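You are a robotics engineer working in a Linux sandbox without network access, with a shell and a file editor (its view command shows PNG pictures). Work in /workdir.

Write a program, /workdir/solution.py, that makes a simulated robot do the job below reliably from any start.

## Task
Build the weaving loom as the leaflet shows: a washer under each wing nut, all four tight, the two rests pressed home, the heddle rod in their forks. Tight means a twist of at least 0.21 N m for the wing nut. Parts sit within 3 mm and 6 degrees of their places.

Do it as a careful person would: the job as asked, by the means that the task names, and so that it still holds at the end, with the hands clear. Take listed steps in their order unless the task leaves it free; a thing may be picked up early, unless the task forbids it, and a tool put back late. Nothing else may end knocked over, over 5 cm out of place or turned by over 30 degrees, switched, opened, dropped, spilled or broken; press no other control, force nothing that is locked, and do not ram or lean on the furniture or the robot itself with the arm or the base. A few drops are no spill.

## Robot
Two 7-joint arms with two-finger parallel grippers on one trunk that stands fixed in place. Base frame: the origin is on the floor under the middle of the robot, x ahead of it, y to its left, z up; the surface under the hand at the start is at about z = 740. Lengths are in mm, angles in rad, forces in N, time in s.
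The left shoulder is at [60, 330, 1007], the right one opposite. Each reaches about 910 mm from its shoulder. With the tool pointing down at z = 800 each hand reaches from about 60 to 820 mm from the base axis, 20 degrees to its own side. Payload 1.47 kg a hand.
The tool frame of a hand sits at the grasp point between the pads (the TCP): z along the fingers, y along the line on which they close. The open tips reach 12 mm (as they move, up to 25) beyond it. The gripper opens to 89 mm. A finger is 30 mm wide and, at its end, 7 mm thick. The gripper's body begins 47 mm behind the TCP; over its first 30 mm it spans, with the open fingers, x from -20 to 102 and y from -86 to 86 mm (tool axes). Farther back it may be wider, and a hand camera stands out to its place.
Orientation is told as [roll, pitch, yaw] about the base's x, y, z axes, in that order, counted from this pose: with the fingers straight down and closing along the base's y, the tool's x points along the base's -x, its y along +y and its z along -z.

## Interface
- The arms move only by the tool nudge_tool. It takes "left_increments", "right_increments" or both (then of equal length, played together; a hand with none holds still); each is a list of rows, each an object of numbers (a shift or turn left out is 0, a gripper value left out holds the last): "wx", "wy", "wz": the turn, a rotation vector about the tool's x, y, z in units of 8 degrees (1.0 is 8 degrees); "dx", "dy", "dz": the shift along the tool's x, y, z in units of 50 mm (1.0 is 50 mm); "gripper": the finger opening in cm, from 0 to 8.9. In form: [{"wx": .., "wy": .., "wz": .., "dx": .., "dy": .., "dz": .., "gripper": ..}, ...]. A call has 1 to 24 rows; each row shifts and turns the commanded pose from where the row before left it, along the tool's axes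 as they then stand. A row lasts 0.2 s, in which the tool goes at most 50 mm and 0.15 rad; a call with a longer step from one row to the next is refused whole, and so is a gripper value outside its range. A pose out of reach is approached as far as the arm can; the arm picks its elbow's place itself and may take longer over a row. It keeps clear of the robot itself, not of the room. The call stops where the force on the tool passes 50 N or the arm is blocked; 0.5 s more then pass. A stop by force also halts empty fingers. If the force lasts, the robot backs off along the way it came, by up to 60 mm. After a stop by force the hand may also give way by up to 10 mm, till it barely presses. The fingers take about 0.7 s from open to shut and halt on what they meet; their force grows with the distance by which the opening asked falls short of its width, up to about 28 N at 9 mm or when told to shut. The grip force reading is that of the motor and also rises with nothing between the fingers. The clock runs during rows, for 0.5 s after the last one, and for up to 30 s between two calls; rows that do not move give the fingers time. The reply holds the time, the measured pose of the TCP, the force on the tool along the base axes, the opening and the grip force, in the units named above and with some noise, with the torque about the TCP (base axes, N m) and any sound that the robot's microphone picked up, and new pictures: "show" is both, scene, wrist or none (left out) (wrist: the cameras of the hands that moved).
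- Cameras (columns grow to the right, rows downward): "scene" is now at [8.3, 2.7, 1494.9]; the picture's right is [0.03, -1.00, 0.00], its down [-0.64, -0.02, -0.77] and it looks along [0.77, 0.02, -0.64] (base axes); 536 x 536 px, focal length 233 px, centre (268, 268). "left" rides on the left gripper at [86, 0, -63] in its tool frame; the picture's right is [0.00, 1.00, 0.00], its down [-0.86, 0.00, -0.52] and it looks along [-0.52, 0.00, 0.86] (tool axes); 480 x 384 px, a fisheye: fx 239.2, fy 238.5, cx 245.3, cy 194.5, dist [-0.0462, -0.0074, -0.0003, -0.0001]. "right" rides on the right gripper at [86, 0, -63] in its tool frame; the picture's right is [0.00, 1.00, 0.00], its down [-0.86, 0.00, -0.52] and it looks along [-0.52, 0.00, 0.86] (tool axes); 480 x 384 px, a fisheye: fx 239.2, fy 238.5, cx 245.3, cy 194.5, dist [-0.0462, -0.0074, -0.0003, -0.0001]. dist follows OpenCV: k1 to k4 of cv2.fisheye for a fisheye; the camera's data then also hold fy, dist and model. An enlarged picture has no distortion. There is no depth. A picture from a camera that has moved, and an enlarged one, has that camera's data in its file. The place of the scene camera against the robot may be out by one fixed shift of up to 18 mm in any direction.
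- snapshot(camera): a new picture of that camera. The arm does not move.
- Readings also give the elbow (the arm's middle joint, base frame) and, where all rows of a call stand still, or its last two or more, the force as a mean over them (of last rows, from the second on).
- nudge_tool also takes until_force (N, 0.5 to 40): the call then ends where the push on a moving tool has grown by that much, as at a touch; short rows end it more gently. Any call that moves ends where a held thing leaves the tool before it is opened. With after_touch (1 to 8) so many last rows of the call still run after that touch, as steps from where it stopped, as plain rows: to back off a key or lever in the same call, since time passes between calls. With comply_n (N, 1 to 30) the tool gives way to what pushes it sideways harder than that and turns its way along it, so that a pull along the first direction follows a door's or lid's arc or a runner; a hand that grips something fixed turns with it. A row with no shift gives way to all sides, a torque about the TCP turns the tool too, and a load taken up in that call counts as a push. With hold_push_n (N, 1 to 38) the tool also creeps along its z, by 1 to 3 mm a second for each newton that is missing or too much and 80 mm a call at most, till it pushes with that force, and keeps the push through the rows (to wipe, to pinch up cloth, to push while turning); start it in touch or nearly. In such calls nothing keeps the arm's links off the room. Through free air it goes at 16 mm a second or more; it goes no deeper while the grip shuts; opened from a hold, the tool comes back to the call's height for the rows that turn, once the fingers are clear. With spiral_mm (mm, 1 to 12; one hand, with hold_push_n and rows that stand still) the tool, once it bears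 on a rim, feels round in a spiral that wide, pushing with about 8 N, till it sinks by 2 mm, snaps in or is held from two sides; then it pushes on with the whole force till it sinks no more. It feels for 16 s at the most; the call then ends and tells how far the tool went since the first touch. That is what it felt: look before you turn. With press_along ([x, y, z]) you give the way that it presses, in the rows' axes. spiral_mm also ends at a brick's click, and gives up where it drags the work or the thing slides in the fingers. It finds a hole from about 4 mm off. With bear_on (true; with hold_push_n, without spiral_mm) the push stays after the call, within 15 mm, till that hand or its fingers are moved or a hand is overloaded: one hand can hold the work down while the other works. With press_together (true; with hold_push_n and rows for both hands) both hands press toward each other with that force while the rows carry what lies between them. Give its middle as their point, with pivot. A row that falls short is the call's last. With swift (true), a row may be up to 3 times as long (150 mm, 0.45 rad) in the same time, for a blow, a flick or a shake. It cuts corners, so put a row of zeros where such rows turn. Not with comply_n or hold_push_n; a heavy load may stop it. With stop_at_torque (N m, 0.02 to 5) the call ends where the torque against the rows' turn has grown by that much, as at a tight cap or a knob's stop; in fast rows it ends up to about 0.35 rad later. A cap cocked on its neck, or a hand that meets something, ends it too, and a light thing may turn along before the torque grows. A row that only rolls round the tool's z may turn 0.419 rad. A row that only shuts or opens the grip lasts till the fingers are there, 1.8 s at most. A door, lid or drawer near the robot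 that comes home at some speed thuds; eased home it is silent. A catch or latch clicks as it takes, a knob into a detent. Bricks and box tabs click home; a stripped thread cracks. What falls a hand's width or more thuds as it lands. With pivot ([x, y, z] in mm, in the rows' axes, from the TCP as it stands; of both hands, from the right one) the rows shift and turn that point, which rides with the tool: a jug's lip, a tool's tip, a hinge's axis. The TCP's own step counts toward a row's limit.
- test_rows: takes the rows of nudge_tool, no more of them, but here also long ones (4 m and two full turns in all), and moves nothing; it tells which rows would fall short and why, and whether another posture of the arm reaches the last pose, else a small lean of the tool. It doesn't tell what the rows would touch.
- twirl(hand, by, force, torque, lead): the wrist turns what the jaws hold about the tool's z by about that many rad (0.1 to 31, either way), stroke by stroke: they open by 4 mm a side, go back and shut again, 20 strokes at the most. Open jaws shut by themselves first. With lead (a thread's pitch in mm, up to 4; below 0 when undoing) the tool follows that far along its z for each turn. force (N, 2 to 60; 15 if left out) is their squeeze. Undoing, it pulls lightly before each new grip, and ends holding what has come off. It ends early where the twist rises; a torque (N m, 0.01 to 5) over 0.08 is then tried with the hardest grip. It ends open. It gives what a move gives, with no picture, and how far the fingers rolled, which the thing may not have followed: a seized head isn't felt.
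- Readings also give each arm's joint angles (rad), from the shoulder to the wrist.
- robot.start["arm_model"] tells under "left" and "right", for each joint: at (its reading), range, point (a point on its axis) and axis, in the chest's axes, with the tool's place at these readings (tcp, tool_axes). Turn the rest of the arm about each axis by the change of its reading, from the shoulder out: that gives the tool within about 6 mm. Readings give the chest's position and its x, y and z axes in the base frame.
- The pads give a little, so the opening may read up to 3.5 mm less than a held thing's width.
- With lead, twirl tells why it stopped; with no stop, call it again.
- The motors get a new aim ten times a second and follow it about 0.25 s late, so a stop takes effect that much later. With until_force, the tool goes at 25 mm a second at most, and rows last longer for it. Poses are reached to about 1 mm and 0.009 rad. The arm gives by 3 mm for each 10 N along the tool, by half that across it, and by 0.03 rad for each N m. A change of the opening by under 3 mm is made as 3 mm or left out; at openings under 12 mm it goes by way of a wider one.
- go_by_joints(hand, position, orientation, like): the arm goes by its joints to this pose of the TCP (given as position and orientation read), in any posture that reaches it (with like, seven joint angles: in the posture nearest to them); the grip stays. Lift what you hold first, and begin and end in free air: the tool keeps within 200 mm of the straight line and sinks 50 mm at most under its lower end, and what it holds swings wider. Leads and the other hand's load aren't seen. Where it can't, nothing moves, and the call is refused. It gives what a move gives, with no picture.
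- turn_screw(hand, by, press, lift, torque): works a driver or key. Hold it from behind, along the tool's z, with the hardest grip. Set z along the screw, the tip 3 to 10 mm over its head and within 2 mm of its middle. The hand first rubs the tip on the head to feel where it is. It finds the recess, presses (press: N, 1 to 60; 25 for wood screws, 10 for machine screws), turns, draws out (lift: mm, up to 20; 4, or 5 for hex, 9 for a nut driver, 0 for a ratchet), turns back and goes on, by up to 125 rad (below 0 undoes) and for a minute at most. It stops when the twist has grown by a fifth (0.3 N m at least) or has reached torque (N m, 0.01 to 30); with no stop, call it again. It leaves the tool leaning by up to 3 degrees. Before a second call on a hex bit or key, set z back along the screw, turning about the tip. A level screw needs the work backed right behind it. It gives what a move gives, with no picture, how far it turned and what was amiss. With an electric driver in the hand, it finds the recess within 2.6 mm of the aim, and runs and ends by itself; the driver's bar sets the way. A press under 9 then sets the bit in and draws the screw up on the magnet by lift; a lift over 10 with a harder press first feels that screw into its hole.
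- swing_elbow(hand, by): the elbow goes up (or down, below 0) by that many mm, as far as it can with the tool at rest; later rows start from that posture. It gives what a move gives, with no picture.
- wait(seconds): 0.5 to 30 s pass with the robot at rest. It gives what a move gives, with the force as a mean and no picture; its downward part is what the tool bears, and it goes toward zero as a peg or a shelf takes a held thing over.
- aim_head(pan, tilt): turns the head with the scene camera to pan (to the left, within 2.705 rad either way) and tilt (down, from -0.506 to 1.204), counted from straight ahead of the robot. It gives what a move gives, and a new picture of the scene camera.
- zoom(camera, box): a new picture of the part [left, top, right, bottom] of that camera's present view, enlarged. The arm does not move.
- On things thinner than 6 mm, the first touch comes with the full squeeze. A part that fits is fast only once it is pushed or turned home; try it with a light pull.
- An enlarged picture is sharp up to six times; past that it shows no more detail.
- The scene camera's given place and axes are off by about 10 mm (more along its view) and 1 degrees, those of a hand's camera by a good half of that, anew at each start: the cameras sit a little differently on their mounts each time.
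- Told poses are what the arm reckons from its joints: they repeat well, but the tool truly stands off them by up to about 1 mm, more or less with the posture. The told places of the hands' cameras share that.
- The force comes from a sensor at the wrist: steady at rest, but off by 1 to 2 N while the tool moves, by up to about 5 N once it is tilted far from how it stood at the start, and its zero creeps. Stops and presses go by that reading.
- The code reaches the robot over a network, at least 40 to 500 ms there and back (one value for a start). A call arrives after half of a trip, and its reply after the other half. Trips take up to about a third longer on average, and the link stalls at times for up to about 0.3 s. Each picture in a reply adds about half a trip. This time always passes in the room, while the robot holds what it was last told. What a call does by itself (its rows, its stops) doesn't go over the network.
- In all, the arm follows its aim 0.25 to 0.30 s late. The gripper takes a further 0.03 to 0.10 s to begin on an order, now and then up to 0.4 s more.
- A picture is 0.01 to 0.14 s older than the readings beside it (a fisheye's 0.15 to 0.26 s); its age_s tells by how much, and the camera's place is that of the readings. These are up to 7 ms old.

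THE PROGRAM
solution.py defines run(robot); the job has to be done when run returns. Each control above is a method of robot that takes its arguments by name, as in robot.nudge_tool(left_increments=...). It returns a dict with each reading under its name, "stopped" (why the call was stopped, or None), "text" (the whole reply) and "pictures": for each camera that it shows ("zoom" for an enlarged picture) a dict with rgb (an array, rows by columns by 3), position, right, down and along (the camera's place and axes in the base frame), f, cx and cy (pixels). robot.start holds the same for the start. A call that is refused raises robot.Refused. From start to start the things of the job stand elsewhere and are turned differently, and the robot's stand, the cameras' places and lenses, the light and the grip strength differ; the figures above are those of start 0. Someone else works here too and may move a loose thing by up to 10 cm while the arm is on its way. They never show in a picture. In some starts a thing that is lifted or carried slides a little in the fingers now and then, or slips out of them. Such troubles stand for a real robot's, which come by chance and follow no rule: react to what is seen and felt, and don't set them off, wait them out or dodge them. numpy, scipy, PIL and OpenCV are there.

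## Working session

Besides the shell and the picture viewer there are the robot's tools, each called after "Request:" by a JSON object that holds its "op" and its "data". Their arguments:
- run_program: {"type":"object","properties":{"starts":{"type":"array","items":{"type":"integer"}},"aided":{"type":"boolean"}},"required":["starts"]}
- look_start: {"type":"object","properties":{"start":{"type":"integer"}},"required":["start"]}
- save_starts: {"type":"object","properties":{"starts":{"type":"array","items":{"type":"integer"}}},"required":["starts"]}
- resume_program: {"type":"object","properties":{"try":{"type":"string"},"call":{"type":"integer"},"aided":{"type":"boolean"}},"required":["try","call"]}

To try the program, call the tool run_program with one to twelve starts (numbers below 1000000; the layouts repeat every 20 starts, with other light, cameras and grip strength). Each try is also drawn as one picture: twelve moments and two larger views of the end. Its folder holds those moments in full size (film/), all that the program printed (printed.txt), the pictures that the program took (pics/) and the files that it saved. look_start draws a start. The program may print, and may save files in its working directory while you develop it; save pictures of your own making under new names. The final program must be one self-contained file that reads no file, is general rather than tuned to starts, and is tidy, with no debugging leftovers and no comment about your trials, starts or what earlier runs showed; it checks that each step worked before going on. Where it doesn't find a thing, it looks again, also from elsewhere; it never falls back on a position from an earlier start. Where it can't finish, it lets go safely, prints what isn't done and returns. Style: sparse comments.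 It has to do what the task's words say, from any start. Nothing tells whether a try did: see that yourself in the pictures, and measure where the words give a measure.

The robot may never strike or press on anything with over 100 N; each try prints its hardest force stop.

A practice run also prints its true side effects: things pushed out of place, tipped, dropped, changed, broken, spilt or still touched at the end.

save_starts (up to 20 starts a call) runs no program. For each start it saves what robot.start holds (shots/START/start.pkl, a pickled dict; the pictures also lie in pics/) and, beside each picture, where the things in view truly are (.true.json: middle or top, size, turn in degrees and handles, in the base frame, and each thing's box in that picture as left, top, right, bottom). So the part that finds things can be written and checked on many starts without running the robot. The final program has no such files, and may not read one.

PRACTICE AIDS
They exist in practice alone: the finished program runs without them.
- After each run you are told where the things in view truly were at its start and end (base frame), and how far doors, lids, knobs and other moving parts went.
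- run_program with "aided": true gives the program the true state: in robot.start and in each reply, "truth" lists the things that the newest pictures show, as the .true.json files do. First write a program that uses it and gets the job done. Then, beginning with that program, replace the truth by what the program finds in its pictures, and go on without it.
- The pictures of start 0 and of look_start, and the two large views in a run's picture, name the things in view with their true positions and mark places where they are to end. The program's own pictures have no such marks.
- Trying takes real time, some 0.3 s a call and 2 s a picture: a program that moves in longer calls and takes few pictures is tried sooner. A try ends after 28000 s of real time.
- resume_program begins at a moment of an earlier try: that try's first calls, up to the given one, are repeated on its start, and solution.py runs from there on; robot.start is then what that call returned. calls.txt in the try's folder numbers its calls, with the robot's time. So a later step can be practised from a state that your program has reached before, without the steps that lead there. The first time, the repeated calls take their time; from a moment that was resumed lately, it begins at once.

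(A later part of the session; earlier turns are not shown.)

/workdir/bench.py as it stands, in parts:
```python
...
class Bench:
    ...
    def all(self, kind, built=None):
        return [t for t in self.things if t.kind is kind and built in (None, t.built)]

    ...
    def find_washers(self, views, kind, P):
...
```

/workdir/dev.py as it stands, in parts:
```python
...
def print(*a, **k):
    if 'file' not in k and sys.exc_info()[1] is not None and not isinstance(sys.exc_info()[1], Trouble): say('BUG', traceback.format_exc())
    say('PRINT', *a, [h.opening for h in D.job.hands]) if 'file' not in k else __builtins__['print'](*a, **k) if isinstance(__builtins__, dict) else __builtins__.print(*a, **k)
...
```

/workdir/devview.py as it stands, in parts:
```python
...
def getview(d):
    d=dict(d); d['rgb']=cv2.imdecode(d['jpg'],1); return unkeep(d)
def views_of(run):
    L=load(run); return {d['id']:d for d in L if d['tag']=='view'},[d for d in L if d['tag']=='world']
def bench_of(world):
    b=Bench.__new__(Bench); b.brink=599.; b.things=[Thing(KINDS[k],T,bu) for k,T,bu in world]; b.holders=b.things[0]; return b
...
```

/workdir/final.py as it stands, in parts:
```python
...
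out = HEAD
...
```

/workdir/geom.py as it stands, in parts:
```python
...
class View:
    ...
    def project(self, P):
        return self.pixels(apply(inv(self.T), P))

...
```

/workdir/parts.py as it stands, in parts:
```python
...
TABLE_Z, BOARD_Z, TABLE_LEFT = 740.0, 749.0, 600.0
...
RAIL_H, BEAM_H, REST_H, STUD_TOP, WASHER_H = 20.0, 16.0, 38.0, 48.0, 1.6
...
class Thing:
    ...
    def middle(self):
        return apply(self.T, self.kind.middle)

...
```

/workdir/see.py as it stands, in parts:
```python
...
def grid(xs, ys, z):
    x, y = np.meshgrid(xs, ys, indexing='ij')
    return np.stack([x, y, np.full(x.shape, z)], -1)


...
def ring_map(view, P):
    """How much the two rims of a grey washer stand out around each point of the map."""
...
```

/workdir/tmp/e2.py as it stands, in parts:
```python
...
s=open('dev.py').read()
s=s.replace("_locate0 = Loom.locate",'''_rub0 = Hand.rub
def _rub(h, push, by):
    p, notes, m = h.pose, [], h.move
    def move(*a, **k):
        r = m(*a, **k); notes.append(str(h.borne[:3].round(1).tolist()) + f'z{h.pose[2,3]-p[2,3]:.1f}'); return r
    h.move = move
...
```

```bash
cd /workdir && grep -nE "STEP|flat|drag|PRINT|washer|stop|slide" runs/036_start970/dev.log | cut -c1-170 | sed -n 1,110p
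```

```text
1:   0.0 #0 STEP begin r0
14:  50.8 #48 STEP lay_rail r164
23:  99.5 #73    ! nudge_tool stopped in row 7 (left hand): the force on the tool changed by as much as was asked; the commanded pose now lies on the row's line, as far a
26: 102.7 #77 STEP lay_rail r462
35: 131.8 #101    ! nudge_tool stopped in row 7 (left hand): the force on the tool changed by as much as was asked; the commanded pose now lies on the row's line, as far 
38: 135.0 #105 STEP check r716
43: 149.4 #116 STEP lay_beam 0 r783
49: 165.1 #126 PRINT lay beam 1: a beam has slipped out of the hand [20.9, 88.8]
67: 202.4 #164 STEP lay_beam 0 r1092
79: 252.9 #197 STEP lay_beam 1 r1344
92: 293.8 #231 inspect v92 l <washer [629.5 -75.8 757.4] yaw 0.1 tilt 0.0> d [-0.6 -0.2  1.3 -0.   0.1 -0. ] met 1.00
120: 353.6 #283 STEP put_washer 0 r1684
122: 369.6 #286 flat v116 [496.2 357.2 740.9] d [ 1.4 -1.6  0.1] edge 0.0 board [0. 0.] met 1.00
123: 369.6 #286 edge_out <washer [496.2 357.2 740.1] yaw 0.1 tilt 0.0>
124: 381.9 #293    ! nudge_tool stopped in row 8 (left hand): the force on the tool changed by as much as was asked; the commanded pose now lies on the row's line, as far
126: 392.5 #299    ! nudge_tool stopped in row 7 (left hand): the force on the tool changed by as much as was asked; the commanded pose now lies on the row's line, as far
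128: 396.0 #302  flat v117 [497.  432.8 740.9] d [ 1.5  1.3 -0.1] edge 0.0 board [0. 0.] met 0.71
130: 396.0 #302 edge_out <washer [497.  432.8 740.1] yaw 90.1 tilt 0.0>
131: 407.2 #306    ! nudge_tool stopped in row 8 (left hand): the force on the tool changed by as much as was asked; the commanded pose now lies on the row's line, as far
133: 413.2 #310    ! nudge_tool stopped in row 7 (left hand): the force on the tool passed its limit at 50 N (the readings are from after the stop); the commanded pose is
135: 416.7 #313  flat v118 [496.5 448.3 740.9] d [ 0.9 -2.4  0. ] edge 0.0 board [0. 0.] met 0.76
137: 416.7 #313 edge_out <washer [496.5 448.3 740.1] yaw 90.1 tilt 0.0>
138: 429.2 #318    ! nudge_tool stopped in row 8 (left hand): the force on the tool changed by as much as was asked; the commanded pose now lies on the row's line, as far
140: 443.6 #326    ! nudge_tool stopped in row 4 (left hand): the force on the tool passed its limit at 50 N (the readings are from after the stop); the commanded pose is
142: 446.9 #329  flat v119 [498.3 562.5 740.9] d [ 2.3 -2.  -0. ] edge 207.0 board [0. 0.] met 0.82
144: 446.9 #329 edge_out <washer [498.3 562.5 740.1] yaw 90.1 tilt 0.0>
145: 462.4 #337    ! nudge_tool stopped in row 7 (left hand): the force on the tool changed by as much as was asked; the commanded pose now lies on the row's line, as far
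147: 480.6 #346    ! nudge_tool stopped in row 8 (left hand): the force on the tool changed by as much as was asked; the commanded pose now lies on the row's line, as far
149: 484.0 #349  flat v120 [502.3 714.8 741. ] d [  2.9 -10.5   0.1] edge 54.7 board [0. 0.] met 0.89
151: 484.0 #349 edge_out <washer [502.3 714.8 740.2] yaw 90.1 tilt 0.0>
152: 499.7 #357    ! nudge_tool stopped in row 8 (left hand): the force on the tool changed by as much as was asked; the commanded pose now lies on the row's line, as far
155: 513.0 #366  flat v121 [502.6 757.1 741. ] d [ 0.7 -2.9 -0. ] edge 12.3 board [0. 0.] met 0.91
157: 513.0 #366 edge_out <washer [502.6 757.1 740.2] yaw 90.1 tilt 0.0>
158: 523.1 #370    ! nudge_tool stopped in row 8 (left hand): the force on the tool changed by as much as was asked; the commanded pose now lies on the row's line, as far
161: 533.9 #378  flat v122 [502.6 766.4 740.9] d [-0.5 -1.6 -0. ] edge 3.0 board [0. 0.] met 0.83
163: 533.9 #378 edge_out <washer [502.6 766.4 740.1] yaw 90.1 tilt 0.0>
164: 539.0 #380  inspect v123 l <washer [502.7 766.  740.4] yaw 90.1 tilt 0.0> d [-0.4 -0.   0.2 -0.  -0.   0. ] met 0.91
167: 545.2 #383     ! nudge_tool stopped in row 7 (left hand): the force on the tool changed by as much as was asked; the commanded pose now lies on the row's line, as fa
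169: 558.8 #390 flat v124 [502.7 766.  741.2] d [0. 0. 0.] edge 3.4 board [0. 0.] met 0.91
170: 558.8 #390 PRINT put on washer 1: a washer is not where it was [88.8, 88.8]
190: 598.4 #427 STEP put_washer 0 r2729
192: 617.3 #430 flat v147 [499.6 736.5 740.8] d [0. 0. 0.] edge 0.0 board [0. 0.] met 1.00
193: 617.3 #430 PRINT put on washer 1: a washer is not where it was [88.8, 88.8]
213: 656.2 #467 STEP put_washer 0 r2899
215: 673.4 #470 flat v170 [499.5 737.2 740.8] d [0. 0. 0.] edge 0.0 board [0. 0.] met 0.79
216: 673.4 #470 PRINT put on washer 1: a washer is not where it was [88.8, 88.8]
236: 709.1 #507 STEP put_washer 0 r3053
238: 730.6 #510 flat v193 [499.5 737.  740.8] d [0. 0. 0.] edge 0.0 board [0. 0.] met 0.97
239: 730.6 #510 slide_frame 45
240: 730.6 #510  slide <beam [636.2 359.1 769.6] yaw 178.5 tilt 0.0> [ 0.3 45.   0. ]
242:  File "solution.py", line 2359, in fetch_washer
243:    carry = self.fetch(washer, any_way(self.stud_tops()[corner] - 6 * UP), suits=lambda t: t in strays or not strays)
245:    j.fetch = lambda kind, goals, **k: fetch(kind, goals, suits=lambda t: not flats(j) or t in flats(j)) if kind is washer else fetch(kind, goals, **k)
248:    self.find_flat(self.stand_over(flat[0].middle, 140), flat[0])
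250:  File "solution.py", line 2724, in _flat
251:    try: return _flat0(s, h, t)
253:  File "solution.py", line 1902, in find_flat
254:    raise Lost('a washer is not where it was')
255:<run_path>.Lost: a washer is not where it was
272:  File "solution.py", line 2369, in put_washer
273:    carry = self.fetch_washer(corner)
274:  File "solution.py", line 2363, in fetch_washer
275:    self.slide_frame(min((45, -45), key=self.slide_cost))
280:  File "solution.py", line 2293, in slide_frame
281:    start = self.slide(handle, frame(p=by * self.site[:3, 1]))
285:  File "solution.py", line 2263, in slide
301:    stopped = self.call('nudge_tool', **{f'{self.name}_increments': rows}, **how)
```

```bash
cd /workdir && grep -n "def find_flat" -A48 solution.py; grep -n "def drag" -A50 solution.py | head -150
```

```text
1920:    def find_flat(self, hand, thing):
1921-        """Measures where a flat washer lies against the edges around it."""
1922-        bench, view = self.bench, hand.look(thing.middle, 40)
1923-        bench.measure_edges(view, thing)
1924-        bench.things.remove(thing)
1925-        found = bench.search([view], washer, 1, thing.middle[:2] - 35, (70, 70))
1926-        if not found:
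1927-            raise Lost('a washer is not where it was')
1928-        bench.things[-1] = thing
1929-        thing.T, thing.studied = frame(thing.T[:3, :3], found[0].T[:3, 3]), True
1930-
1931-    def drag(self, thing, ways):
1932-        """Draws a flat washer one of these ways under the finger tips; tells whether any of them was open."""
1933-        stroke = self.planner.drag(thing, ways)
1934-        if stroke is None:
1935-            return False
1936-        hand, tool, d, length = stroke
1937-        thing.T = frame(heading(d), thing.T[:3, 3])
1938-        if length > 0.5:
1939-            self.go(hand, hand.above(tool, 45), opening=0)
1940-            self.line_up(hand, tool, 8, 0.5)
1941-            hand.rest()
1942-            hand.in_air = hand.felt
1943-            if self.lower(hand, tool, 2.5, 2.5) < 2.5:
1944-                hand.rub(DRAG_N, length * d)
1945-                thing.T = shifted(thing.T, (hand.pose - tool)[:3, 3] * [1, 1, 0])
1946-            else:
1947-                self.planner.failed.append((hand, tool))
1948-            self.rise(hand, 50)
1949-            hand.grip(AROUND_NUT)
1950-            self.find_flat(hand, thing)
1951-        return True
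1952-
1953-    def push(self, thing, hand, touch, d, length):
1954-        start = shifted(touch, -5 * d)
1955-        self.go(hand, hand.above(start, 45), opening=0)
1956-        self.line_up(hand, start, 40, 0.6)
1957-        self.planner.failed.append((hand, start))
1958-        if self.lower(hand, start, force=2.5) < 2:
1959-            hand.shift((length - (hand.pose - touch)[:3, 3] @ d) * d, step=4, until_force=10)
1960-            thing.T = shifted(thing.T, max((hand.pose - touch)[:3, 3] @ d, 0) * d)
1961-            hand.shift(-4 * d)
1962-        self.rise(hand, 45)
1963-        for other in self.bench.near(thing.middle, 50):
1964-            other.studied = False
1965-
1966-    def loose(self, kind, suits=lambda thing: True):
1967-        """The loose things of a kind; those that may lie in any way have been looked at closely."""
1968-        while kind in LYING and any(not t.studied for t in self.bench.all(kind, built=False)):
1529:    def drags_to_corner(self, thing):
1530-        """Cost, direction and length of the first drags that lead a flat washer to a near corner of the board."""
1531-        board, here = self.bench.board, thing.middle
1532-        for side in (1, -1):
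1533-            way = self.on_corner(side)[:2, 3] - here[:2]
1534-            if np.linalg.norm(way) < 22:
1535-                return [(0, unit([*way, 0]), np.linalg.norm(way))]
1536-        others = cKDTree(np.vstack([t.points for t in self.bench.things if t is not thing])[:, :2])
1537-        cells = grid(np.arange(-170, 171, 5.0), np.arange(-430, 431, 5.0), 24)
1538-        tools, P = frames(pointing(0), apply(board, cells.reshape(-1, 3))), apply(board, cells)[..., :2]
1539-        gaps, inset = others.query(P)[0], ([180, 440] - np.abs(cells[..., :2])).min(-1)
1540-        usable = (gaps > 18) & (np.max([hand.arm.slack(tools) for hand in self.hands], 0).reshape(gaps.shape) > 12)
1541-        toll, far = np.where(usable, 5 + 10 * (24 - gaps).clip(0) + (30 - inset).clip(0), 1e6), np.full(gaps.shape, 1e6)
1542-        far[0, [0, -1]] = 1e6 * (gaps[0, [0, -1]] < 30)
1543-        for _ in range(300):
1544-            far = np.minimum(far, cv2.erode(far, np.ones((3, 3), np.uint8)) + toll)
1545-        now = far.flat[np.linalg.norm(P - here[:2], axis=-1).argmin()]
1546-        room, ways = min(others.query(here[:2])[0] - 1, 19), []
1547-        for end, left in zip(P[::4, ::4].reshape(-1, 2), far[::4, ::4].ravel()):
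1548-            length = np.linalg.norm(end - here[:2])
1549-            if 8 < length < 220 and left < now - 8 and others.query(np.linspace(here[:2], end, 60))[0].min() > room:
1550-                ways.append(((left + length / 4) / 60, unit([*(end - here[:2]), 0]), length))
1551-        return sorted(ways, key=lambda way: way[0])[:40]
1552-
1553:    def drags_to_edge(self, thing):
1554-        """Cost, direction and length of the first drags that lead a flat washer to overhang the edge of what it lies on."""
1555-        def free(start, d, first, last, half):
1556-            lane = np.vstack([grid(np.arange(first, last, 4.0), np.linspace(-half, half, 7), z).reshape(-1, 3) for z in (2, 28)])
1557-            return not self.bench.solid(start + lane @ heading(d).T, [thing]).any()
1558-
1559-        def borne(start, d):
1560-            return steps[self.bench.solid(start - 2.5 * UP + steps[:, None] * d, [thing]).argmin()]
1561-
1562-        steps = np.r_[np.arange(0, 30, 0.2), np.arange(30, 1200, 3)]
1563-        ways = [heading(self.bench.bearer(thing).T[:3, 0]) @ rz(k * np.pi / 4) @ X for k in range(8)]
1564-        for e, first in [(X, 0)] + list(product(ways, (25, 60, 110, 180))):
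1565-            start = thing.middle + first * e
1566-            if first and (start[0] < 340 or 0 < borne(thing.middle, e) < first + 8 or not free(thing.middle, e, 8, first + 18, 10)):
1567-                continue
1568-            for d in ways[::2]:
1569-                edge = borne(start, d)
1570-                pinch = frame(pointing(np.arctan2(-d[1], -d[0])), start + (edge + 18) * d + 21 * UP)
1571-                if (edge and free(start, d, 8, edge, 10 if first else 8) and free(start, d, edge - 5, edge + 40, 30)
1572-                        and any(self.strain(hand, pinch) is not None for hand in self.hands)):
1573-                    length = edge - INSIDE_EDGE if edge < 22 else min(edge - 12, 200)
1574-                    yield ((first + edge) / 100 + 1, e, first) if first else (edge / 100, d, length)
1575-
1576:    def drags_off(self, thing):
1577-        """Cost, direction and length of the drags that tip a flat washer off the part it lies on, toward a bare place."""
1578-        steps, others = np.arange(0, 40, 0.5), self.bench.near(thing.middle, 120, [thing])
1579-        for k in range(16):
1580-            d = heading(self.bench.bearer(thing).T[:3, 0]) @ rz(k * np.pi / 8) @ X
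1581-            borne = self.bench.solid(thing.middle - 2.5 * UP + steps[:, None] * d, [thing])
1582-            edge = steps[borne.argmin()]
1583-            lane = thing.middle + grid(np.arange(2, edge + 12, 2.0), np.linspace(-7, 7, 7), 1).reshape(-1, 3) @ heading(d).T
1584-            landing = np.r_[(thing.middle + (edge + 20) * d)[:2], BOARD_Z + 1]
1585-            if not borne.all() and not self.bench.solid(lane, [thing]).any():
1586-                yield edge / 30 - min([t.gap(landing)[0] for t in others] + [20]) / 10, d, edge + 7
1587-
1588:    def drag(self, thing, ways):
1589-        """The best of these drags under the shut finger tips: its hand, first pose, direction and length."""
1590-        best, least = None, np.inf
1591-        seats = [(x, 0) for x in both(8, 12)] + [(0, y) for y in both(6.5, 9)[1:]]
1592-        for (cost, d, length), quarter, seat in product(sorted(ways, key=lambda way: way[0]), (2, 0, 1, 3), seats):
1593-            cost += np.abs(np.divide(seat, (16, 13))).sum() ** 2 * 2 + 0.2 * (quarter % 2)
1594-            R = pointing(np.arctan2(d[1], d[0]) + quarter * np.pi / 2)
1595-            tool = frame(R, thing.middle + R @ [*seat, -WASHER_H / 2 - tip_depth(0)])
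1596-            for strain, hand in self.strokes(thing, tool, d, length, thing.middle[2] + 1) if cost < least - 0.1 else ():
1597-                if cost + strain / 4 < least:
1598-                    best, least = (hand, tool, d, length), cost + strain / 4
1599-        return best
1600-
1601-
1602-# Handling things
1603-
1604-AROUND_NUT, DRAG_N = 42, 12
1605-
1606-
1607-def righted(thing):
1608-    """Its pose once it has rocked onto its foot."""
1609-    rim = frame(p=thing.points[thing.points[:, 2].argmin()])
1610-    rock = turn(unit(np.cross(thing.T[:3, 2], UP)) * np.arccos(min(thing.T[2, 2], 1)))
1611-    return rim @ frame(rock) @ inv(rim) @ thing.T
1612-
1613-
1614-class Worker:
1615-    """Finds, takes and puts down things with either hand."""
1616-
1617-    def __init__(self, robot):
1618-        self.robot, self.state = robot, dict(robot.start)
1619-        self.hands = [Hand(robot, self.state, name) for name in ('left', 'right')]
1620-        self.busy = list(self.hands)
1621-        self.bench = self.planner = self.carry = None
1622-        self.surveys, self.strictness = 0, 1.0
1623-
1624-    def park(self, hand):
1625-        hand.travel(frame(pointing(0, 0.1), [380, 520 * hand.side, 980]), self.bench.wall if self.bench else np.inf)
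1626-
1627-    def go(self, hand, goal, **how):
1628-        for other in self.busy:
1629-            if other is not hand:
1630-                self.park(other)
1631-        self.busy = [hand]
1632-        try:
1633-            hand.travel(goal, self.bench.wall, **how)
1634-        except Refusal:
1635-            if hand.load:
1636-                self.planner.failed.append((hand, self.carry.goal @ inv(self.carry.grasp)))
1637-            raise
1638-
--
1931:    def drag(self, thing, ways):
1932-        """Draws a flat washer one of these ways under the finger tips; tells whether any of them was open."""
1933-        stroke = self.planner.drag(thing, ways)
1934-        if stroke is None:
1935-            return False
1936-        hand, tool, d, length = stroke
1937-        thing.T = frame(heading(d), thing.T[:3, 3])
1938-        if length > 0.5:
1939-            self.go(hand, hand.above(tool, 45), opening=0)
1940-            self.line_up(hand, tool, 8, 0.5)
1941-            hand.rest()
1942-            hand.in_air = hand.felt
1943-            if self.lower(hand, tool, 2.5, 2.5) < 2.5:
1944-                hand.rub(DRAG_N, length * d)
1945-                thing.T = shifted(thing.T, (hand.pose - tool)[:3, 3] * [1, 1, 0])
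1946-            else:
1947-                self.planner.failed.append((hand, tool))
1948-            self.rise(hand, 50)
1949-            hand.grip(AROUND_NUT)
1950-            self.find_flat(hand, thing)
1951-        return True
1952-
1953-    def push(self, thing, hand, touch, d, length):
1954-        start = shifted(touch, -5 * d)
1955-        self.go(hand, hand.above(start, 45), opening=0)
1956-        self.line_up(hand, start, 40, 0.6)
1957-        self.planner.failed.append((hand, start))
1958-        if self.lower(hand, start, force=2.5) < 2:
1959-            hand.shift((length - (hand.pose - touch)[:3, 3] @ d) * d, step=4, until_force=10)
1960-            thing.T = shifted(thing.T, max((hand.pose - touch)[:3, 3] @ d, 0) * d)
1961-            hand.shift(-4 * d)
1962-        self.rise(hand, 45)
1963-        for other in self.bench.near(thing.middle, 50):
1964-            other.studied = False
1965-
1966-    def loose(self, kind, suits=lambda thing: True):
1967-        """The loose things of a kind; those that may lie in any way have been looked at closely."""
1968-        while kind in LYING and any(not t.studied for t in self.bench.all(kind, built=False)):
1969-            self.study(next(t for t in self.bench.all(kind, built=False) if not t.studied))
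```

```bash
cd /workdir && sed -n 163,236p runs/036_start970/dev.log | cut -c1-190 | grep -vE "<(rail|beam|rest|wing nut|heddle)"; ls runs/036_start970 | head -30; ls runs/036_start970/pics | tail -8; grep -n "def search" -A50 solution.py; cat t_963.py
```

```text
 533.9 #378 edge_out <washer [502.6 766.4 740.1] yaw 90.1 tilt 0.0>
 539.0 #380  inspect v123 l <washer [502.7 766.  740.4] yaw 90.1 tilt 0.0> d [-0.4 -0.   0.2 -0.  -0.   0. ] met 0.91
 539.0 #380  clasp <[503. 766. 741.] left c5.9 w16+16 p0/r-0->p0 [629. -75. 757.]>
 543.1 #382   lower -0.55 miss [-0.42  0.18] F [-1.  -0.8 -0.3] w 31.6
 545.2 #383     ! nudge_tool stopped in row 7 (left hand): the force on the tool changed by as much as was asked; the commanded pose now lies on the row's line, as far along as the tool got 
 549.5 #386 first_carry .. .. .. -> (None True) 4.1s
 558.8 #390 flat v124 [502.7 766.  741.2] d [0. 0. 0.] edge 3.4 board [0. 0.] met 0.91
 558.8 #390 PRINT put on washer 1: a washer is not where it was [88.8, 88.8]
 561.2 #391 survey
 574.4 #415  locate v125 [-0.1 -0.7  0.   0. ]
 574.4 #415  refit v125 [0.  0.7 0. ] 0.1 met 0.94
 598.4 #427  refit v143 [-0.1  0.2  0. ] -0.0 met 0.91
 598.4 #427  gauge v143 beam 0 met 0.92 [-0.4 -0.4 -0.1]
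 598.4 #427  gauge v143 beam 1 met 0.97 [ 0.6 -0.5 -0.2]
 598.4 #427  audit [] built 4 [[0.8, 3.2], [0.0, 3.3]]
 598.4 #427  stock board [689.05 169.67 749.    -0.     0.     0.15] [-1.17  1.37 -5.03  0.97 -0.89  0.04] [0.49 4.56 3.86 0.48 0.49 0.34]
 598.4 #427 STEP put_washer 0 r2729
 598.4 #427 first_carry .. .. .. -> (None True) 4.8s
 617.3 #430 flat v147 [499.6 736.5 740.8] d [0. 0. 0.] edge 0.0 board [0. 0.] met 1.00
 617.3 #430 PRINT put on washer 1: a washer is not where it was [88.8, 88.8]
 619.7 #431 survey
 634.4 #455  locate v148 [ 0.3  0.1 -0.   0.7]
 634.4 #455  refit v148 [-0.7  0.   0. ] 0.2 met 0.98
 656.2 #467  refit v166 [ 0.4 -0.2  0. ] 0.0 met 0.95
 656.2 #467  gauge v166 beam 0 met 1.00 [-0.2 -0.3 -0.1]
 656.2 #467  gauge v166 beam 1 met 1.00 [ 0.6 -0.4 -0. ]
 656.2 #467  audit [] built 4 [[0.6, 3.3], [-0.1, 3.3]]
 656.2 #467  stock board [689.05 169.67 749.    -0.     0.     0.15] [-1.17  1.37 -5.03  0.97 -0.89  0.04] [0.49 4.56 3.86 0.48 0.49 0.34]
 656.2 #467 STEP put_washer 0 r2899
 656.2 #467 first_carry .. .. .. -> (None True) 3.4s
 673.4 #470 flat v170 [499.5 737.2 740.8] d [0. 0. 0.] edge 0.0 board [0. 0.] met 0.79
 673.4 #470 PRINT put on washer 1: a washer is not where it was [88.8, 88.8]
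 675.8 #471 survey
 687.3 #495  locate v171 [-0.1  0.3  0.1 -0.5]
 687.3 #495  refit v171 [-0.5 -0.5  0. ] -0.0 met 0.96
 709.1 #507  refit v189 [0.5 0.  0. ] -0.0 met 0.78
 709.1 #507  gauge v189 beam 0 met 1.00 [-0.1 -0.2 -0.2]
 709.1 #507  gauge v189 beam 1 met 1.00 [ 0.5 -0.3 -0. ]
 709.1 #507  audit [] built 4 [[0.5, 3.4], [0.2, 3.4]]
 709.1 #507  stock board [689.05 169.67 749.    -0.     0.     0.15] [-1.17  1.37 -5.03  0.97 -0.89  0.04] [0.49 4.56 3.86 0.48 0.49 0.34]
 709.1 #507 STEP put_washer 0 r3053
calls.txt
dev.log
film
film.png
log.pkl
pics
printed.txt
solution.py
state_105.pkl
state_116.pkl
state_197.pkl
state_228.pkl
state_48.pkl
state_77.pkl
551_zoom.json
551_zoom.png
553_zoom.json
553_zoom.png
556_zoom.json
556_zoom.png
559_zoom.json
559_zoom.png
787:    def search(self, views, kind, count, corner, extent):
788-        """Looks in that stretch of the table for so many more things of the kind, and adds those that it finds."""
789-        cell = 3.0 if kind.radius > 60 else 1.5
790-        height = {rail: 17, beam: 14, rod: 11}.get(kind, 7)
791-        P = grid(*(np.arange(c, c + e, cell) for c, e in zip(corner, extent)), BOARD_Z + height)
792-        finder = self.find_bars if kind.radius > 60 else self.find_washers if kind is washer else self.find_small
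793-        found = []
794-        for thing in finder(views, kind, P) if count else ():
795-            if all(np.linalg.norm(t.middle - thing.middle) > 8 for t in self.all(kind)):
796-                self.things.append(thing)
797-                found.append(thing)
798-            if len(found) == count:
799-                break
800-        return found
801-
802-    def colour_map(self, views, kind, P):
803-        return top_view(views, P, lambda view, P: evidence(view, kind, P, self.things))
804-
805-    def find_bars(self, views, kind, P):
806-        level = self.colour_map(views, kind, P)
807-        length = 170 if kind is rod else kind.size[0]
808-        for _ in range(5):
809-            score, place, yaw = best_bar(level, P, length, kind.size[1], np.radians(np.arange(0, 180, 4)))
810-            if score < 0.35:
811-                return
812-            thing = Thing(kind, frame(rz(yaw), [*place[:2], self.ground(place) - kind.shape.V[:, 2].min()]))
813-            thing.T, _ = self.fit(views, thing, [8, 8, 1, 0.5, 0.5, 5], 8, step=8)
814-            thing.T, met = self.fit(views, thing, [4, 4, 3, 3, 3, 2], 3, step=8)
815-            if met > 0.4:
816-                self.set_down(thing, self.views_of(views, thing.middle)[0], 6)
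817-                yield thing
818-            level[thing.gap(P * [1, 1, 0] + thing.middle * UP).reshape(level.shape) < 6] = 0
819-
820-    def views_of(self, views, point):
821-        """The best view of the point, and one from elsewhere if that is nearly as good."""
822-        def worth(view):
823-            rim = np.abs(2 * view.project(point) / view.size - 1).max() + 70 * view.scale(point) / view.size[0]
824-            return view.sees(point[None])[0] * view.scale(point) * min(1, 2 - rim) ** 4 * unit(view.T[:3, 3] - point)[2]
825-
826-        best, *others = sorted(views, key=worth, reverse=True)
827-        return [best] + [v for v in others if worth(v) > 0.3 * worth(best) and np.linalg.norm(v.T[:3, 3] - best.T[:3, 3]) > 40][:1]
828-
829-    def find_small(self, views, kind, P):
830-        level = self.colour_map(views, kind, P).clip(0)
831-        disc = cv2.getStructuringElement(cv2.MORPH_ELLIPSE, (int(1.05 * kind.radius) | 1,) * 2).astype(np.float32)
832-        doubtful = []
833-        for _ in range(kind.count + 4):
834-            share = cv2.filter2D(level, -1, disc / disc.sum())
835-            if share.max() < 0.1:
836-                break
837-            place = P[np.unravel_index(share.argmax(), share.shape)]
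from devview import *
run='runs/035_start963'; V,W=views_of(run)
for a in (204,227,250,277):
    views=[getview(V[i]) for i in range(a,a+18)]
    w=[x for x in W if x['id']>=a+22 and x['why']=='stock'][0]; b=bench_of(w['world']); b.things=[t for t in b.things if t.built or t.kind is not washer]
    print(a,[t.middle.round(1) for t in b.search(views,washer,1,b.board[:2,3]-[420,560],(600,1170))], b.board[:2,3].round())
for i in (226,249,272):
    v=getview(V[i]); b=bench_of(V[i]['world']); t=b.all(washer,False)[0]; b.things.remove(t)
    print(i,[t.middle.round(1) for t in b.search([v],washer,1,t.middle[:2]-35,(70,70))])
```

```bash
cd /workdir && for s in 968 969 971; do echo == $s; grep -E "flat|PRINT|STEP put_w|pinch" runs/036_start$s/dev.log | cut -c1-130 | tail -22; done
```

```text
== 968
  80.2 #54 PRINT lay rail 1: a rail is not where it was [45.7, 88.9]
 412.9 #305 STEP put_washer 0 r2036
 438.7 #308 flat v120 [446.9 112.6 741. ] d [ 1.9 -1.4  0.2] edge 0.0 board [0. 0.] met 1.00
 471.6 #326  flat v121 [449.  275.1 740.9] d [ 3.2 -1.1 -0.1] edge 0.0 board [0. 0.] met 0.84
 510.4 #345  flat v122 [449.8 474.9 740.9] d [ 2.2 -1.7  0. ] edge 146.4 board [0. 0.] met 0.91
 533.5 #356  flat v123 [448.8 498.2 741. ] d [-0.9  2.2  0.1] edge 123.1 board [0. 0.] met 0.87
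 560.2 #369  flat v124 [449.2 548.3 740.9] d [ 1.1 -1.1 -0. ] edge 73.0 board [0. 0.] met 0.83
 586.0 #383  flat v125 [449.6 556.  740.9] d [ 0.1  1.9 -0. ] edge 65.3 board [0. 0.] met 0.83
 610.8 #395  flat v126 [450.9 593.8 741. ] d [ 1.1 -2.7  0.1] edge 27.5 board [0. 0.] met 0.90
 636.6 #410  flat v127 [451.1 597.1 741. ] d [-0.5  1.5 -0. ] edge 24.2 board [0. 0.] met 0.90
 660.2 #422  flat v128 [451.4 603.6 741. ] d [-0.1  0.3 -0. ] edge 17.7 board [0. 0.] met 0.90
 684.3 #434  flat v128 [451.3 619.6 741. ] d [0. 0. 0.] edge 1.7 board [0. 0.] met 0.90
    j.fetch = lambda kind, goals, **k: fetch(kind, goals, suits=lambda t: not flats(j) or t in flats(j)) if kind is washer else fe
    self.edge_out(flat[0]) if flat else self.make_room(things)
    self.find_flat(hand, thing)
  File "solution.py", line 2724, in _flat
    try: return _flat0(s, h, t)
  File "solution.py", line 1897, in find_flat
== 969
 492.1 #354 STEP put_washer 0 r2269
 513.3 #357 flat v112 [491.9 -53.8 740.8] d [ 0.6 -0.2  0. ] edge 0.0 board [0. 0.] met 0.92
 558.8 #382  flat v113 [491.5 147.4 740.8] d [0. 0. 0.] edge 0.0 board [0. 0.] met 0.92
 558.8 #382 PRINT put on washer 1: a washer is not where it was [88.8, 42.0]
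 603.6 #423 STEP put_washer 0 r2728
 624.2 #426 flat v136 [491.7 145.  740.8] d [0. 0. 0.] edge 0.0 board [0. 0.] met 0.20
 624.2 #426 PRINT put on washer 1: a washer is not where it was [88.8, 88.3]
 663.1 #463 STEP put_washer 0 r2909
 685.5 #466 flat v159 [553.1 -83.9 762.8] d [0. 0. 0.] edge 0.0 board [1.3 0. ] met 0.74
 685.5 #466 PRINT put on washer 1: a washer is not where it was [88.8, 88.3]
 722.8 #503 STEP put_washer 0 r3072
    j.fetch = lambda kind, goals, **k: fetch(kind, goals, suits=lambda t: not flats(j) or t in flats(j)) if kind is washer else fe
    self.find_flat(self.stand_over(flat[0].middle, 140), flat[0])
== 971
 307.6 #244 STEP put_washer 0 r1538
 331.6 #247 flat v92 [493.   21.4 740.8] d [-0.7  2.   0. ] edge 0.0 board [0. 0.] met 1.00
 376.5 #269  flat v93 [492.9 223.7 740.8] d [0. 0. 0.] edge 0.0 board [0. 0.] met 0.15
 376.5 #269 PRINT put on washer 1: a washer is not where it was [88.4, 41.6]
 421.9 #310 STEP put_washer 0 r2049
 443.7 #313 flat v116 [493.4 219.5 740.8] d [-0.9  1.2  0. ] edge 0.0 board [0. 0.] met 1.00
 478.5 #332  flat v117 [497.9 405.6 740.8] d [ 4.8 -4.9 -0. ] edge 263.2 board [0. 0.] met 0.86
 503.0 #345  flat v118 [498.4 420.8 740.8] d [ 1.   2.4 -0. ] edge 248.0 board [0. 0.] met 0.84
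 538.7 #363  flat v119 [500.6 615.5 740.9] d [ 1.7 -7.8  0.1] edge 53.3 board [0. 0.] met 0.98
 566.1 #377  flat v120 [501.4 655.2 740.9] d [ 0.6 -2.2  0. ] edge 13.6 board [0. 0.] met 0.96
 589.5 #389  flat v121 [501.5 666.3 740.8] d [ 0.  -1.6 -0.1] edge 2.5 board [0. 0.] met 0.85
 621.0 #403 flat v123 [501.5 666.  741.1] d [0. 0. 0.] edge 2.8 board [0. 0.] met 0.90
 621.0 #403 PRINT put on washer 1: a washer is not where it was [88.8, 88.8]
 659.0 #440 STEP put_washer 0 r3039
 680.5 #443 flat v146 [509.8 622.2 740.8] d [ 0.8 -0.4  0. ] edge 0.0 board [0. 0.] met 1.00
    j.fetch = lambda kind, goals, **k: fetch(kind, goals, suits=lambda t: not flats(j) or t in flats(j)) if kind is washer else fe
    self.edge_out(flat[0]) if flat else self.make_room(things)
```

```bash
cd /workdir && cat devview.py; grep -n "def find_washers" -A42 solution.py; cat > t_fl.py <<'E'
from devview import *
import cv2
ims=[]
for run,ids in (('970',(122,124,147,170)),('969',(113,136,159)),('971',(93,123))):
    V,W=views_of('runs/036_start'+run)
    for i in ids:
        v=getview(V[i]); im=cv2.resize(np.ascontiguousarray(v.rgb if hasattr(v,'rgb') else v.image).astype(np.uint8),(400,400)).copy()
        cv2.putText(im,f'{run} {i}',(5,20),0,0.7,(255,0,0),2); ims.append(im)
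cv2.imwrite('tmp/fl.png',np.vstack([np.hstack(ims[k:k+3]) for k in (0,3,6)])[...,::-1])
E
timeout 100 python3 t_fl.py; grep -n "class View" -A22 solution.py
```

```text
from devfit import *
from plan import *
import sys
KINDS={k.name:k for k in (rail,beam,rod,washer,nut,rest,holders)}
def getview(d):
    d=dict(d); d['rgb']=cv2.imdecode(d['jpg'],1); return unkeep(d)
def views_of(run):
    L=load(run); return {d['id']:d for d in L if d['tag']=='view'},[d for d in L if d['tag']=='world']
def bench_of(world):
    b=Bench.__new__(Bench); b.brink=599.; b.things=[Thing(KINDS[k],T,bu) for k,T,bu in world]; b.holders=b.things[0]; return b
def show(run,ids,name='tmp/v.png',nc=3,size=420,overlay=True):
    V,W=views_of(run); ims=[]
    for i in ids:
        v=getview(V[i]); after=[w for w in W if w['id']>i]; world=after[0]['world'] if after else V[i]['world']
        b=bench_of(world)
        im=v.rgb.copy()
        if overlay:
            for t in b.things:
                if v.inside(v.project(t.points)).any() and apply(inv(v.T),t.points)[:,2].min()>5:
                    for q,o in zip(*edge_points(v.behind([u for u in b.things if u is not t and u.gap(t.middle)[0]<200]),t.kind.shape,t.T,7)[3:6:2]):
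                        cv2.circle(im,tuple(int(a) for a in q.round()),1,(255,0,0) if o else (0,255,0),-1)
        im=cv2.resize(im,(size,size*im.shape[0]//im.shape[1]),interpolation=cv2.INTER_AREA); cv2.putText(im,str(i),(4,18),0,0.6,(255,255,0),2); ims.append(im)
    tile(ims,nc,name)
if __name__=='__main__':
    show('runs/'+sys.argv[1],eval(sys.argv[2]),nc=int(sys.argv[3]) if len(sys.argv)>3 else 3,size=int(sys.argv[4]) if len(sys.argv)>4 else 420,overlay=len(sys.argv)<6)
854:    def find_washers(self, views, kind, P):
855-        peaks = []
856-        for view in views:
857-            corners = view.on_plane(box((0, view.size[0]), (0, view.size[1]), (0,))[:, :2], P[0, 0, 2])
858-            low, high = np.maximum(corners.min(0), P[0, 0]), np.minimum(corners.max(0), P[-1, -1])
859-            if (high - low)[:2].min() > 30:
860-                Q = grid(np.arange(low[0], high[0], 0.8), np.arange(low[1], high[1], 0.8), P[0, 0, 2])
861-                score = ring_map(view, Q)
862-                tops = (score == cv2.dilate(score, np.ones((15, 15), np.uint8))) & (score > 0.6)
863-                peaks += [(s, p, view) for s, p in zip(score[tops], Q[tops])]
864-        for _, place, view in sorted(peaks, key=lambda f: -f[0])[:30]:
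865-            sight = np.array([view.on_plane(view.project(place), z + WASHER_H) for z in np.arange(BOARD_Z + 45, place[2] - 1, -0.5)])
866-            blocked = self.solid(sight - WASHER_H * UP, self.all(washer) + self.all(nut))
867-            thing = Thing(kind, frame(self.board[:3, :3], sight[blocked.argmax()] - UP if blocked.any() else place))
868-            self.set_down(thing, view, 20)
869-            if thing.middle[2] < BOARD_Z + 3 and self.ground(thing.middle, 2) == TABLE_Z:
870-                thing.T[:3, 3] = view.on_plane(view.project(place), TABLE_Z + WASHER_H) - WASHER_H * UP
871-            if all(np.linalg.norm((t.middle - thing.middle)[:2]) > 9 for t in self.all(washer)):
872-                thing.T, met = self.fit([view], thing, [3, 3, 0.3, 0, 0, 0], 2, shape=WASHER_FACE, step=2)
873-                if met > 0.6:
874-                    yield thing
875-
876-
877-# Arms and hands
878-
879-DOWN = np.diag([-1.0, 1.0, -1.0])
880-LIKED = np.array([0.3, 0.4, 0.0, 1.3, 0.0, 0.9, 0.0])
881-SEEDS = [LIKED, LIKED + [0, 0, 0, 0.8, 1.5, 0, -2.2], LIKED + [0, 0, 0, 0.8, -1.5, 0, 2.2]]
882-SWING_Z = BOARD_Z + 90
883-
884-
885-def pointing(yaw, pitch=0.0):
886-    """Tool axes: at yaw 0 the camera is on the far side; pitch leans the hand back from its camera."""
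887-    return rz(yaw + np.pi) @ DOWN @ turn([0, pitch, 0])
888-
889-
890-def lifted(T, height):
891-    return shifted(T, height * UP)
892-
893-
894-class Arm:
895-    def __init__(self, model, chest):
896-        self.at, self.range = np.array(model['at']), np.array(model['range'])
166:class View:
167-    """A picture with its camera; fix is the camera's true pose in its told frame."""
168-
169-    def __init__(self, pic, fix=np.eye(4), cast=(0, 0)):
170-        self.rgb, self.cast = np.asarray(pic['rgb']), cast
171-        axes = np.stack([pic['right'], pic['down'], pic['along']], 1)
172-        self.told = frame(Rot.from_matrix(axes).as_matrix(), pic['position'])
173-        self.T = self.told @ fix
174-        self.f = np.array([pic['f'], pic.get('fy', pic['f'])])
175-        self.c = np.array([pic['cx'], pic['cy']]) - 0.5
176-        self.k = np.asarray(pic['dist']) if pic.get('model') == 'fisheye' else None
177-        self.size = np.array(self.rgb.shape[1::-1])
178-        self.smooth = cv2.GaussianBlur(self.rgb.astype(np.float32), (0, 0), 0.8)
179-        self.hidden_by, self.margin = [], 1.5
180-
181-    def behind(self, things):
182-        """The same view, told that these things may hide others."""
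183-        view = copy(self)
184-        view.hidden_by = self.hidden_by + [(t.kind.shape, t.T) for t in things]
185-        return view
186-
187-    def hues(self, uv):
188-        """Red over green and green over blue at these pixels, as logarithms, less those of the board."""
```

View /workdir/tmp/fl.png

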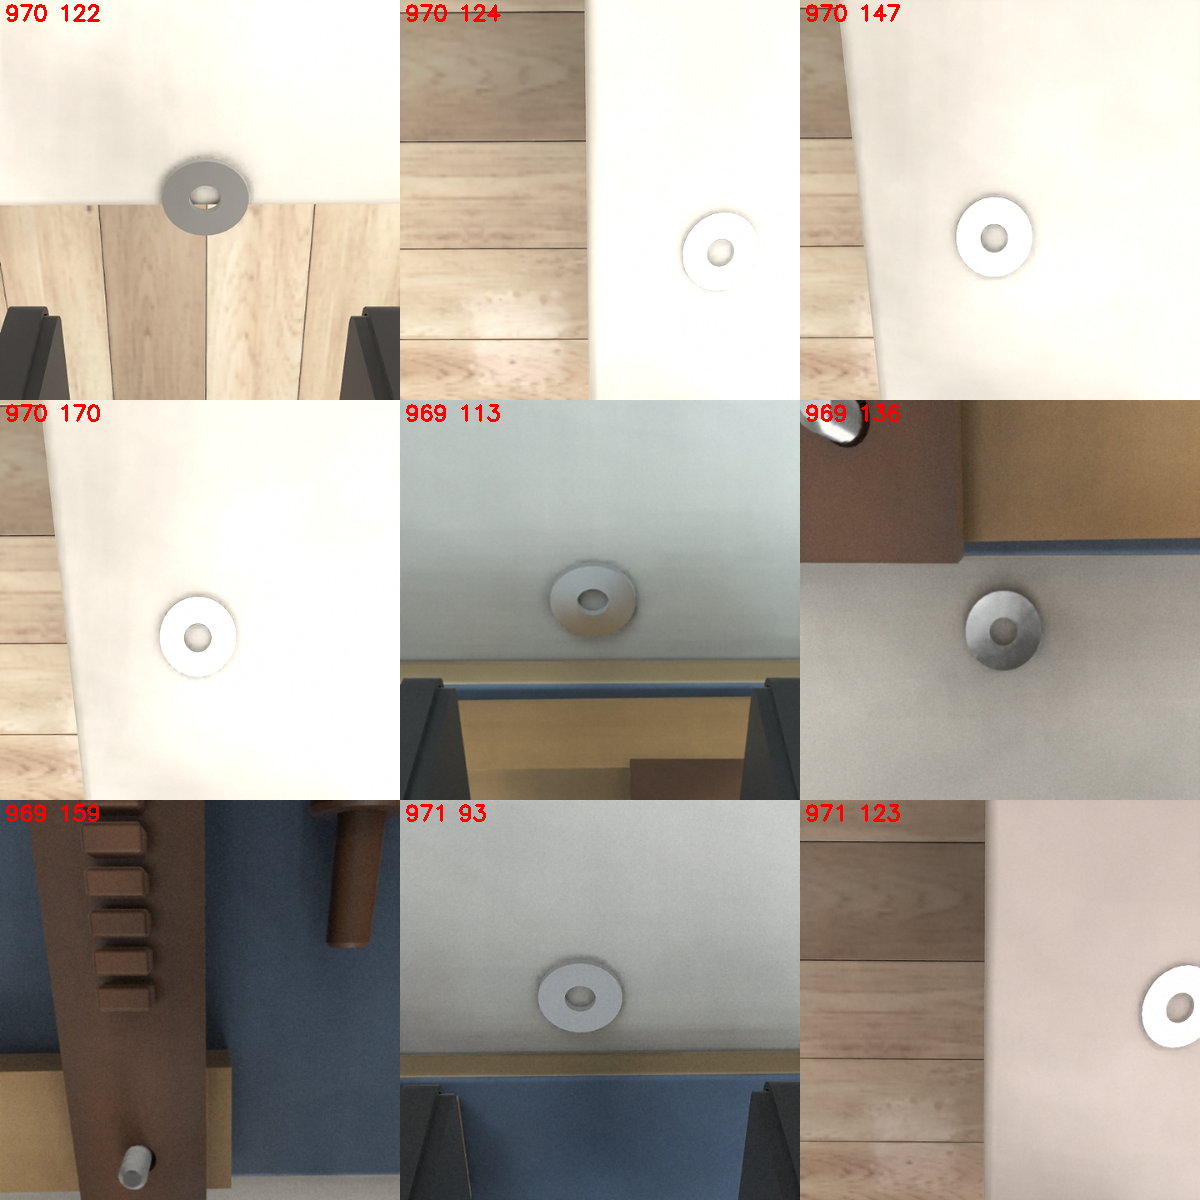

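```bash
cd /workdir && grep -n "def ring_map" -A26 solution.py; grep -n "def ground" -A10 solution.py; grep -n "def set_down" -A14 solution.py;  grep -n "def solid" -A14 solution.py
```

```text
594:def ring_map(view, P):
595-    """How much the two rims of a grey washer stand out around each point of the map."""
596-    cell = P[1, 0, 0] - P[0, 0, 0]
597-    uv = view.project(P)
598-    shade = np.log(sample(view.smooth, uv) + 15)
599-    r = np.linalg.norm(grid(*[np.arange(-int(13 / cell), int(13 / cell) + 1) * cell] * 2, 0), axis=-1)
600-
601-    def step(a, b):
602-        return cv2.filter2D(shade, -1, np.float32(a / a.sum() - b / b.sum()))
603-
604-    outer, inner = step((r > 7) & (r < 8.6), (r > 9.6) & (r < 11.2)), step((r > 3.9) & (r < 5.5), r < 2.8)
605-    body = np.float32((r > 4.2) & (r < 8.2))
606-    mean = cv2.filter2D(shade, -1, body / body.sum())
607-    mottle = np.sqrt(np.maximum(cv2.filter2D(shade ** 2, -1, body / body.sum()) - mean ** 2, 0).sum(-1))
608-    grey = 1 - ramp(mean[..., 0] - mean[..., 2] - np.sum(view.cast), 0.42, 0.6)
609-    return np.minimum(np.linalg.norm(outer, axis=-1), np.linalg.norm(inner, axis=-1)) / (mottle + 0.05) * grey * view.inside(uv, 20)
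610-
611-
612-# The bench
613-
614-def levelled(thing):
615-    """Its pose, with the axes that are nearly level made so."""
616-    R = thing.T[:3, :3]
617-    for k in (0, 1):
618-        if abs(R[2, k]) < 0.045:
619-            R = turn(np.cross(R[:, k], unit(R[:, k] * [1, 1, 0]))) @ R
620-    return frame(R, thing.middle - R @ thing.kind.middle)
666:    def ground(self, P, margin=0.0):
667-        """The height of the board, the table or, beyond the table's left edge, the floor."""
668-        xy = apply(inv(self.board), P)[..., :2]
669-        on_board = (np.abs(xy) < [180 + margin, 440 + margin]).all(-1)
670-        return np.where(on_board, BOARD_Z, np.where(xy[..., 1] < TABLE_LEFT + margin, TABLE_Z, 0))
671-
672-    def solid(self, P, skip=()):
673-        return (self.ground(P) > P[:, 2]) | np.any([t.gap(P) < 0 for t in self.things if t not in skip], 0)
674-
675-    def bearer(self, thing):
676-        """What a washer lies on; the holders stand for the board and the table."""
750:    def set_down(self, thing, view, limit, skip=()):
751-        """Slides the thing along the line of sight until it bears on what is under it."""
752-        sight = unit(thing.middle - view.T[:3, 3])
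753-        height = self.height_over_support(thing, skip)
754-        if abs(height) < limit and sight[2] < -0.4:
755-            thing.T = frame(p=-sight * height / sight[2]) @ thing.T
756-            return 0.0
757-        return height
758-
759-    def best_pose(self, views, kind, middle, skip=(), slack=8.0, guesses=(), held=False):
760-        """The small part of that kind near the point, in whichever way it lies, and how sure that is."""
761-        known = self.near(middle, 90, skip)
762-
763-        def score(thing, spread, reach, **how):
764-            thing.T, met = self.fit(views, thing, spread, reach, skip, **how)
672:    def solid(self, P, skip=()):
673-        return (self.ground(P) > P[:, 2]) | np.any([t.gap(P) < 0 for t in self.things if t not in skip], 0)
674-
675-    def bearer(self, thing):
676-        """What a washer lies on; the holders stand for the board and the table."""
677-        return next(iter(self.near(thing.middle - 2.5 * UP, 0, [thing])), self.holders)
678-
679-    def measure_edges(self, view, thing):
680-        """Fits what the washer lies on to this view of it."""
681-        under, clear = self.bearer(thing), view.behind(self.near(thing.middle, 120, [self.holders]))
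682-        if under is not self.holders:
683-            under.T = self.fit([view], under, [1, 1, 0, 0, 0, 0], 2)[0]
684-        elif thing.middle[2] > BOARD_Z - 3:
685-            under.T = refine([clear], BOARD, self.board, [1, 1, 0, 0, 0, 0], 2)[0]
686-
```

```bash
cd /workdir && cat > t_fl2.py <<'E'
from devview import *
import time
for run,ids in (('970',(122,124,147,170,193)),('969',(113,136,159)),('971',(93,123))):
    V,W=views_of('runs/036_start'+run)
    for i in ids:
        v=getview(V[i]); out=[]
        for own in (0,1):
            b=bench_of(V[i]['world'])
            t=min(b.all(washer,False),key=lambda t:np.linalg.norm(v.project(t.middle)-v.size/2)); b.things.remove(t)
            P=grid(*(np.arange(c,c+70,1.5) for c in t.middle[:2]-35), t.middle[2]+WASHER_H/2 if own else BOARD_Z+7)
            Q=grid(*(np.arange(c,c+70,0.8) for c in t.middle[:2]-35), P[0,0,2]); s=ring_map(v,Q)
            f=next(b.find_washers([v],washer,P),None)
            out.append(f'{s.max():.2f} at {Q[np.unravel_index(s.argmax(),s.shape)].round(1)} -> {None if f is None else f.middle.round(1)}')
        print(run,i,t.middle.round(1),*out,sep=' | ')
E
timeout 200 python3 t_fl2.py
```

```text
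970 | 122 | [503.1 768.  741. ] | 1.68 at [503.3 757.  756. ] -> [502.6 766.4 740.9] | 3.03 at [502.5 765.8 741.8] -> [502.6 766.4 740.9]
970 | 124 | [502.7 766.  741.2] | 0.57 at [501.3 739.  756. ] -> None | 1.53 at [498.9 736.6 742. ] -> [499.4 737.4 740.8]
970 | 147 | [499.6 736.5 740.8] | 0.56 at [499.8 737.5 756. ] -> None | 3.11 at [499.  737.5 741.6] -> [499.1 737.5 740.9]
970 | 170 | [499.5 737.2 740.8] | 0.53 at [500.5 737.4 756. ] -> None | 2.35 at [498.9 737.4 741.6] -> [499.3 737.5 740.9]
970 | 193 | [499.5 737.  740.8] | 0.59 at [500.5 737.2 756. ] -> None | 3.44 at [498.9 737.2 741.6] -> [499.3 737.3 740.9]
969 | 113 | [491.5 147.4 740.8] | 0.42 at [480.5 145.2 756. ] -> None | 0.40 at [497.3 147.6 741.6] -> None
969 | 136 | [491.7 145.  740.8] | 0.66 at [501.5 147.6 756. ] -> None | 0.70 at [499.9 153.2 741.6] -> None
969 | 159 | [553.1 -83.9 762.8] | 0.39 at [551.7 -92.5 756. ] -> None | 0.38 at [554.9 -86.1 763.6] -> None
971 | 93 | [492.9 223.7 740.8] | 0.77 at [511.5 188.7 756. ] -> None | 4.83 at [492.3 219.1 741.6] -> [492.5 219.  740.6]
971 | 123 | [501.5 666.  741.1] | 0.46 at [509.7 636.6 756. ] -> None | 0.55 at [466.5 700.6 741.9] -> None
```

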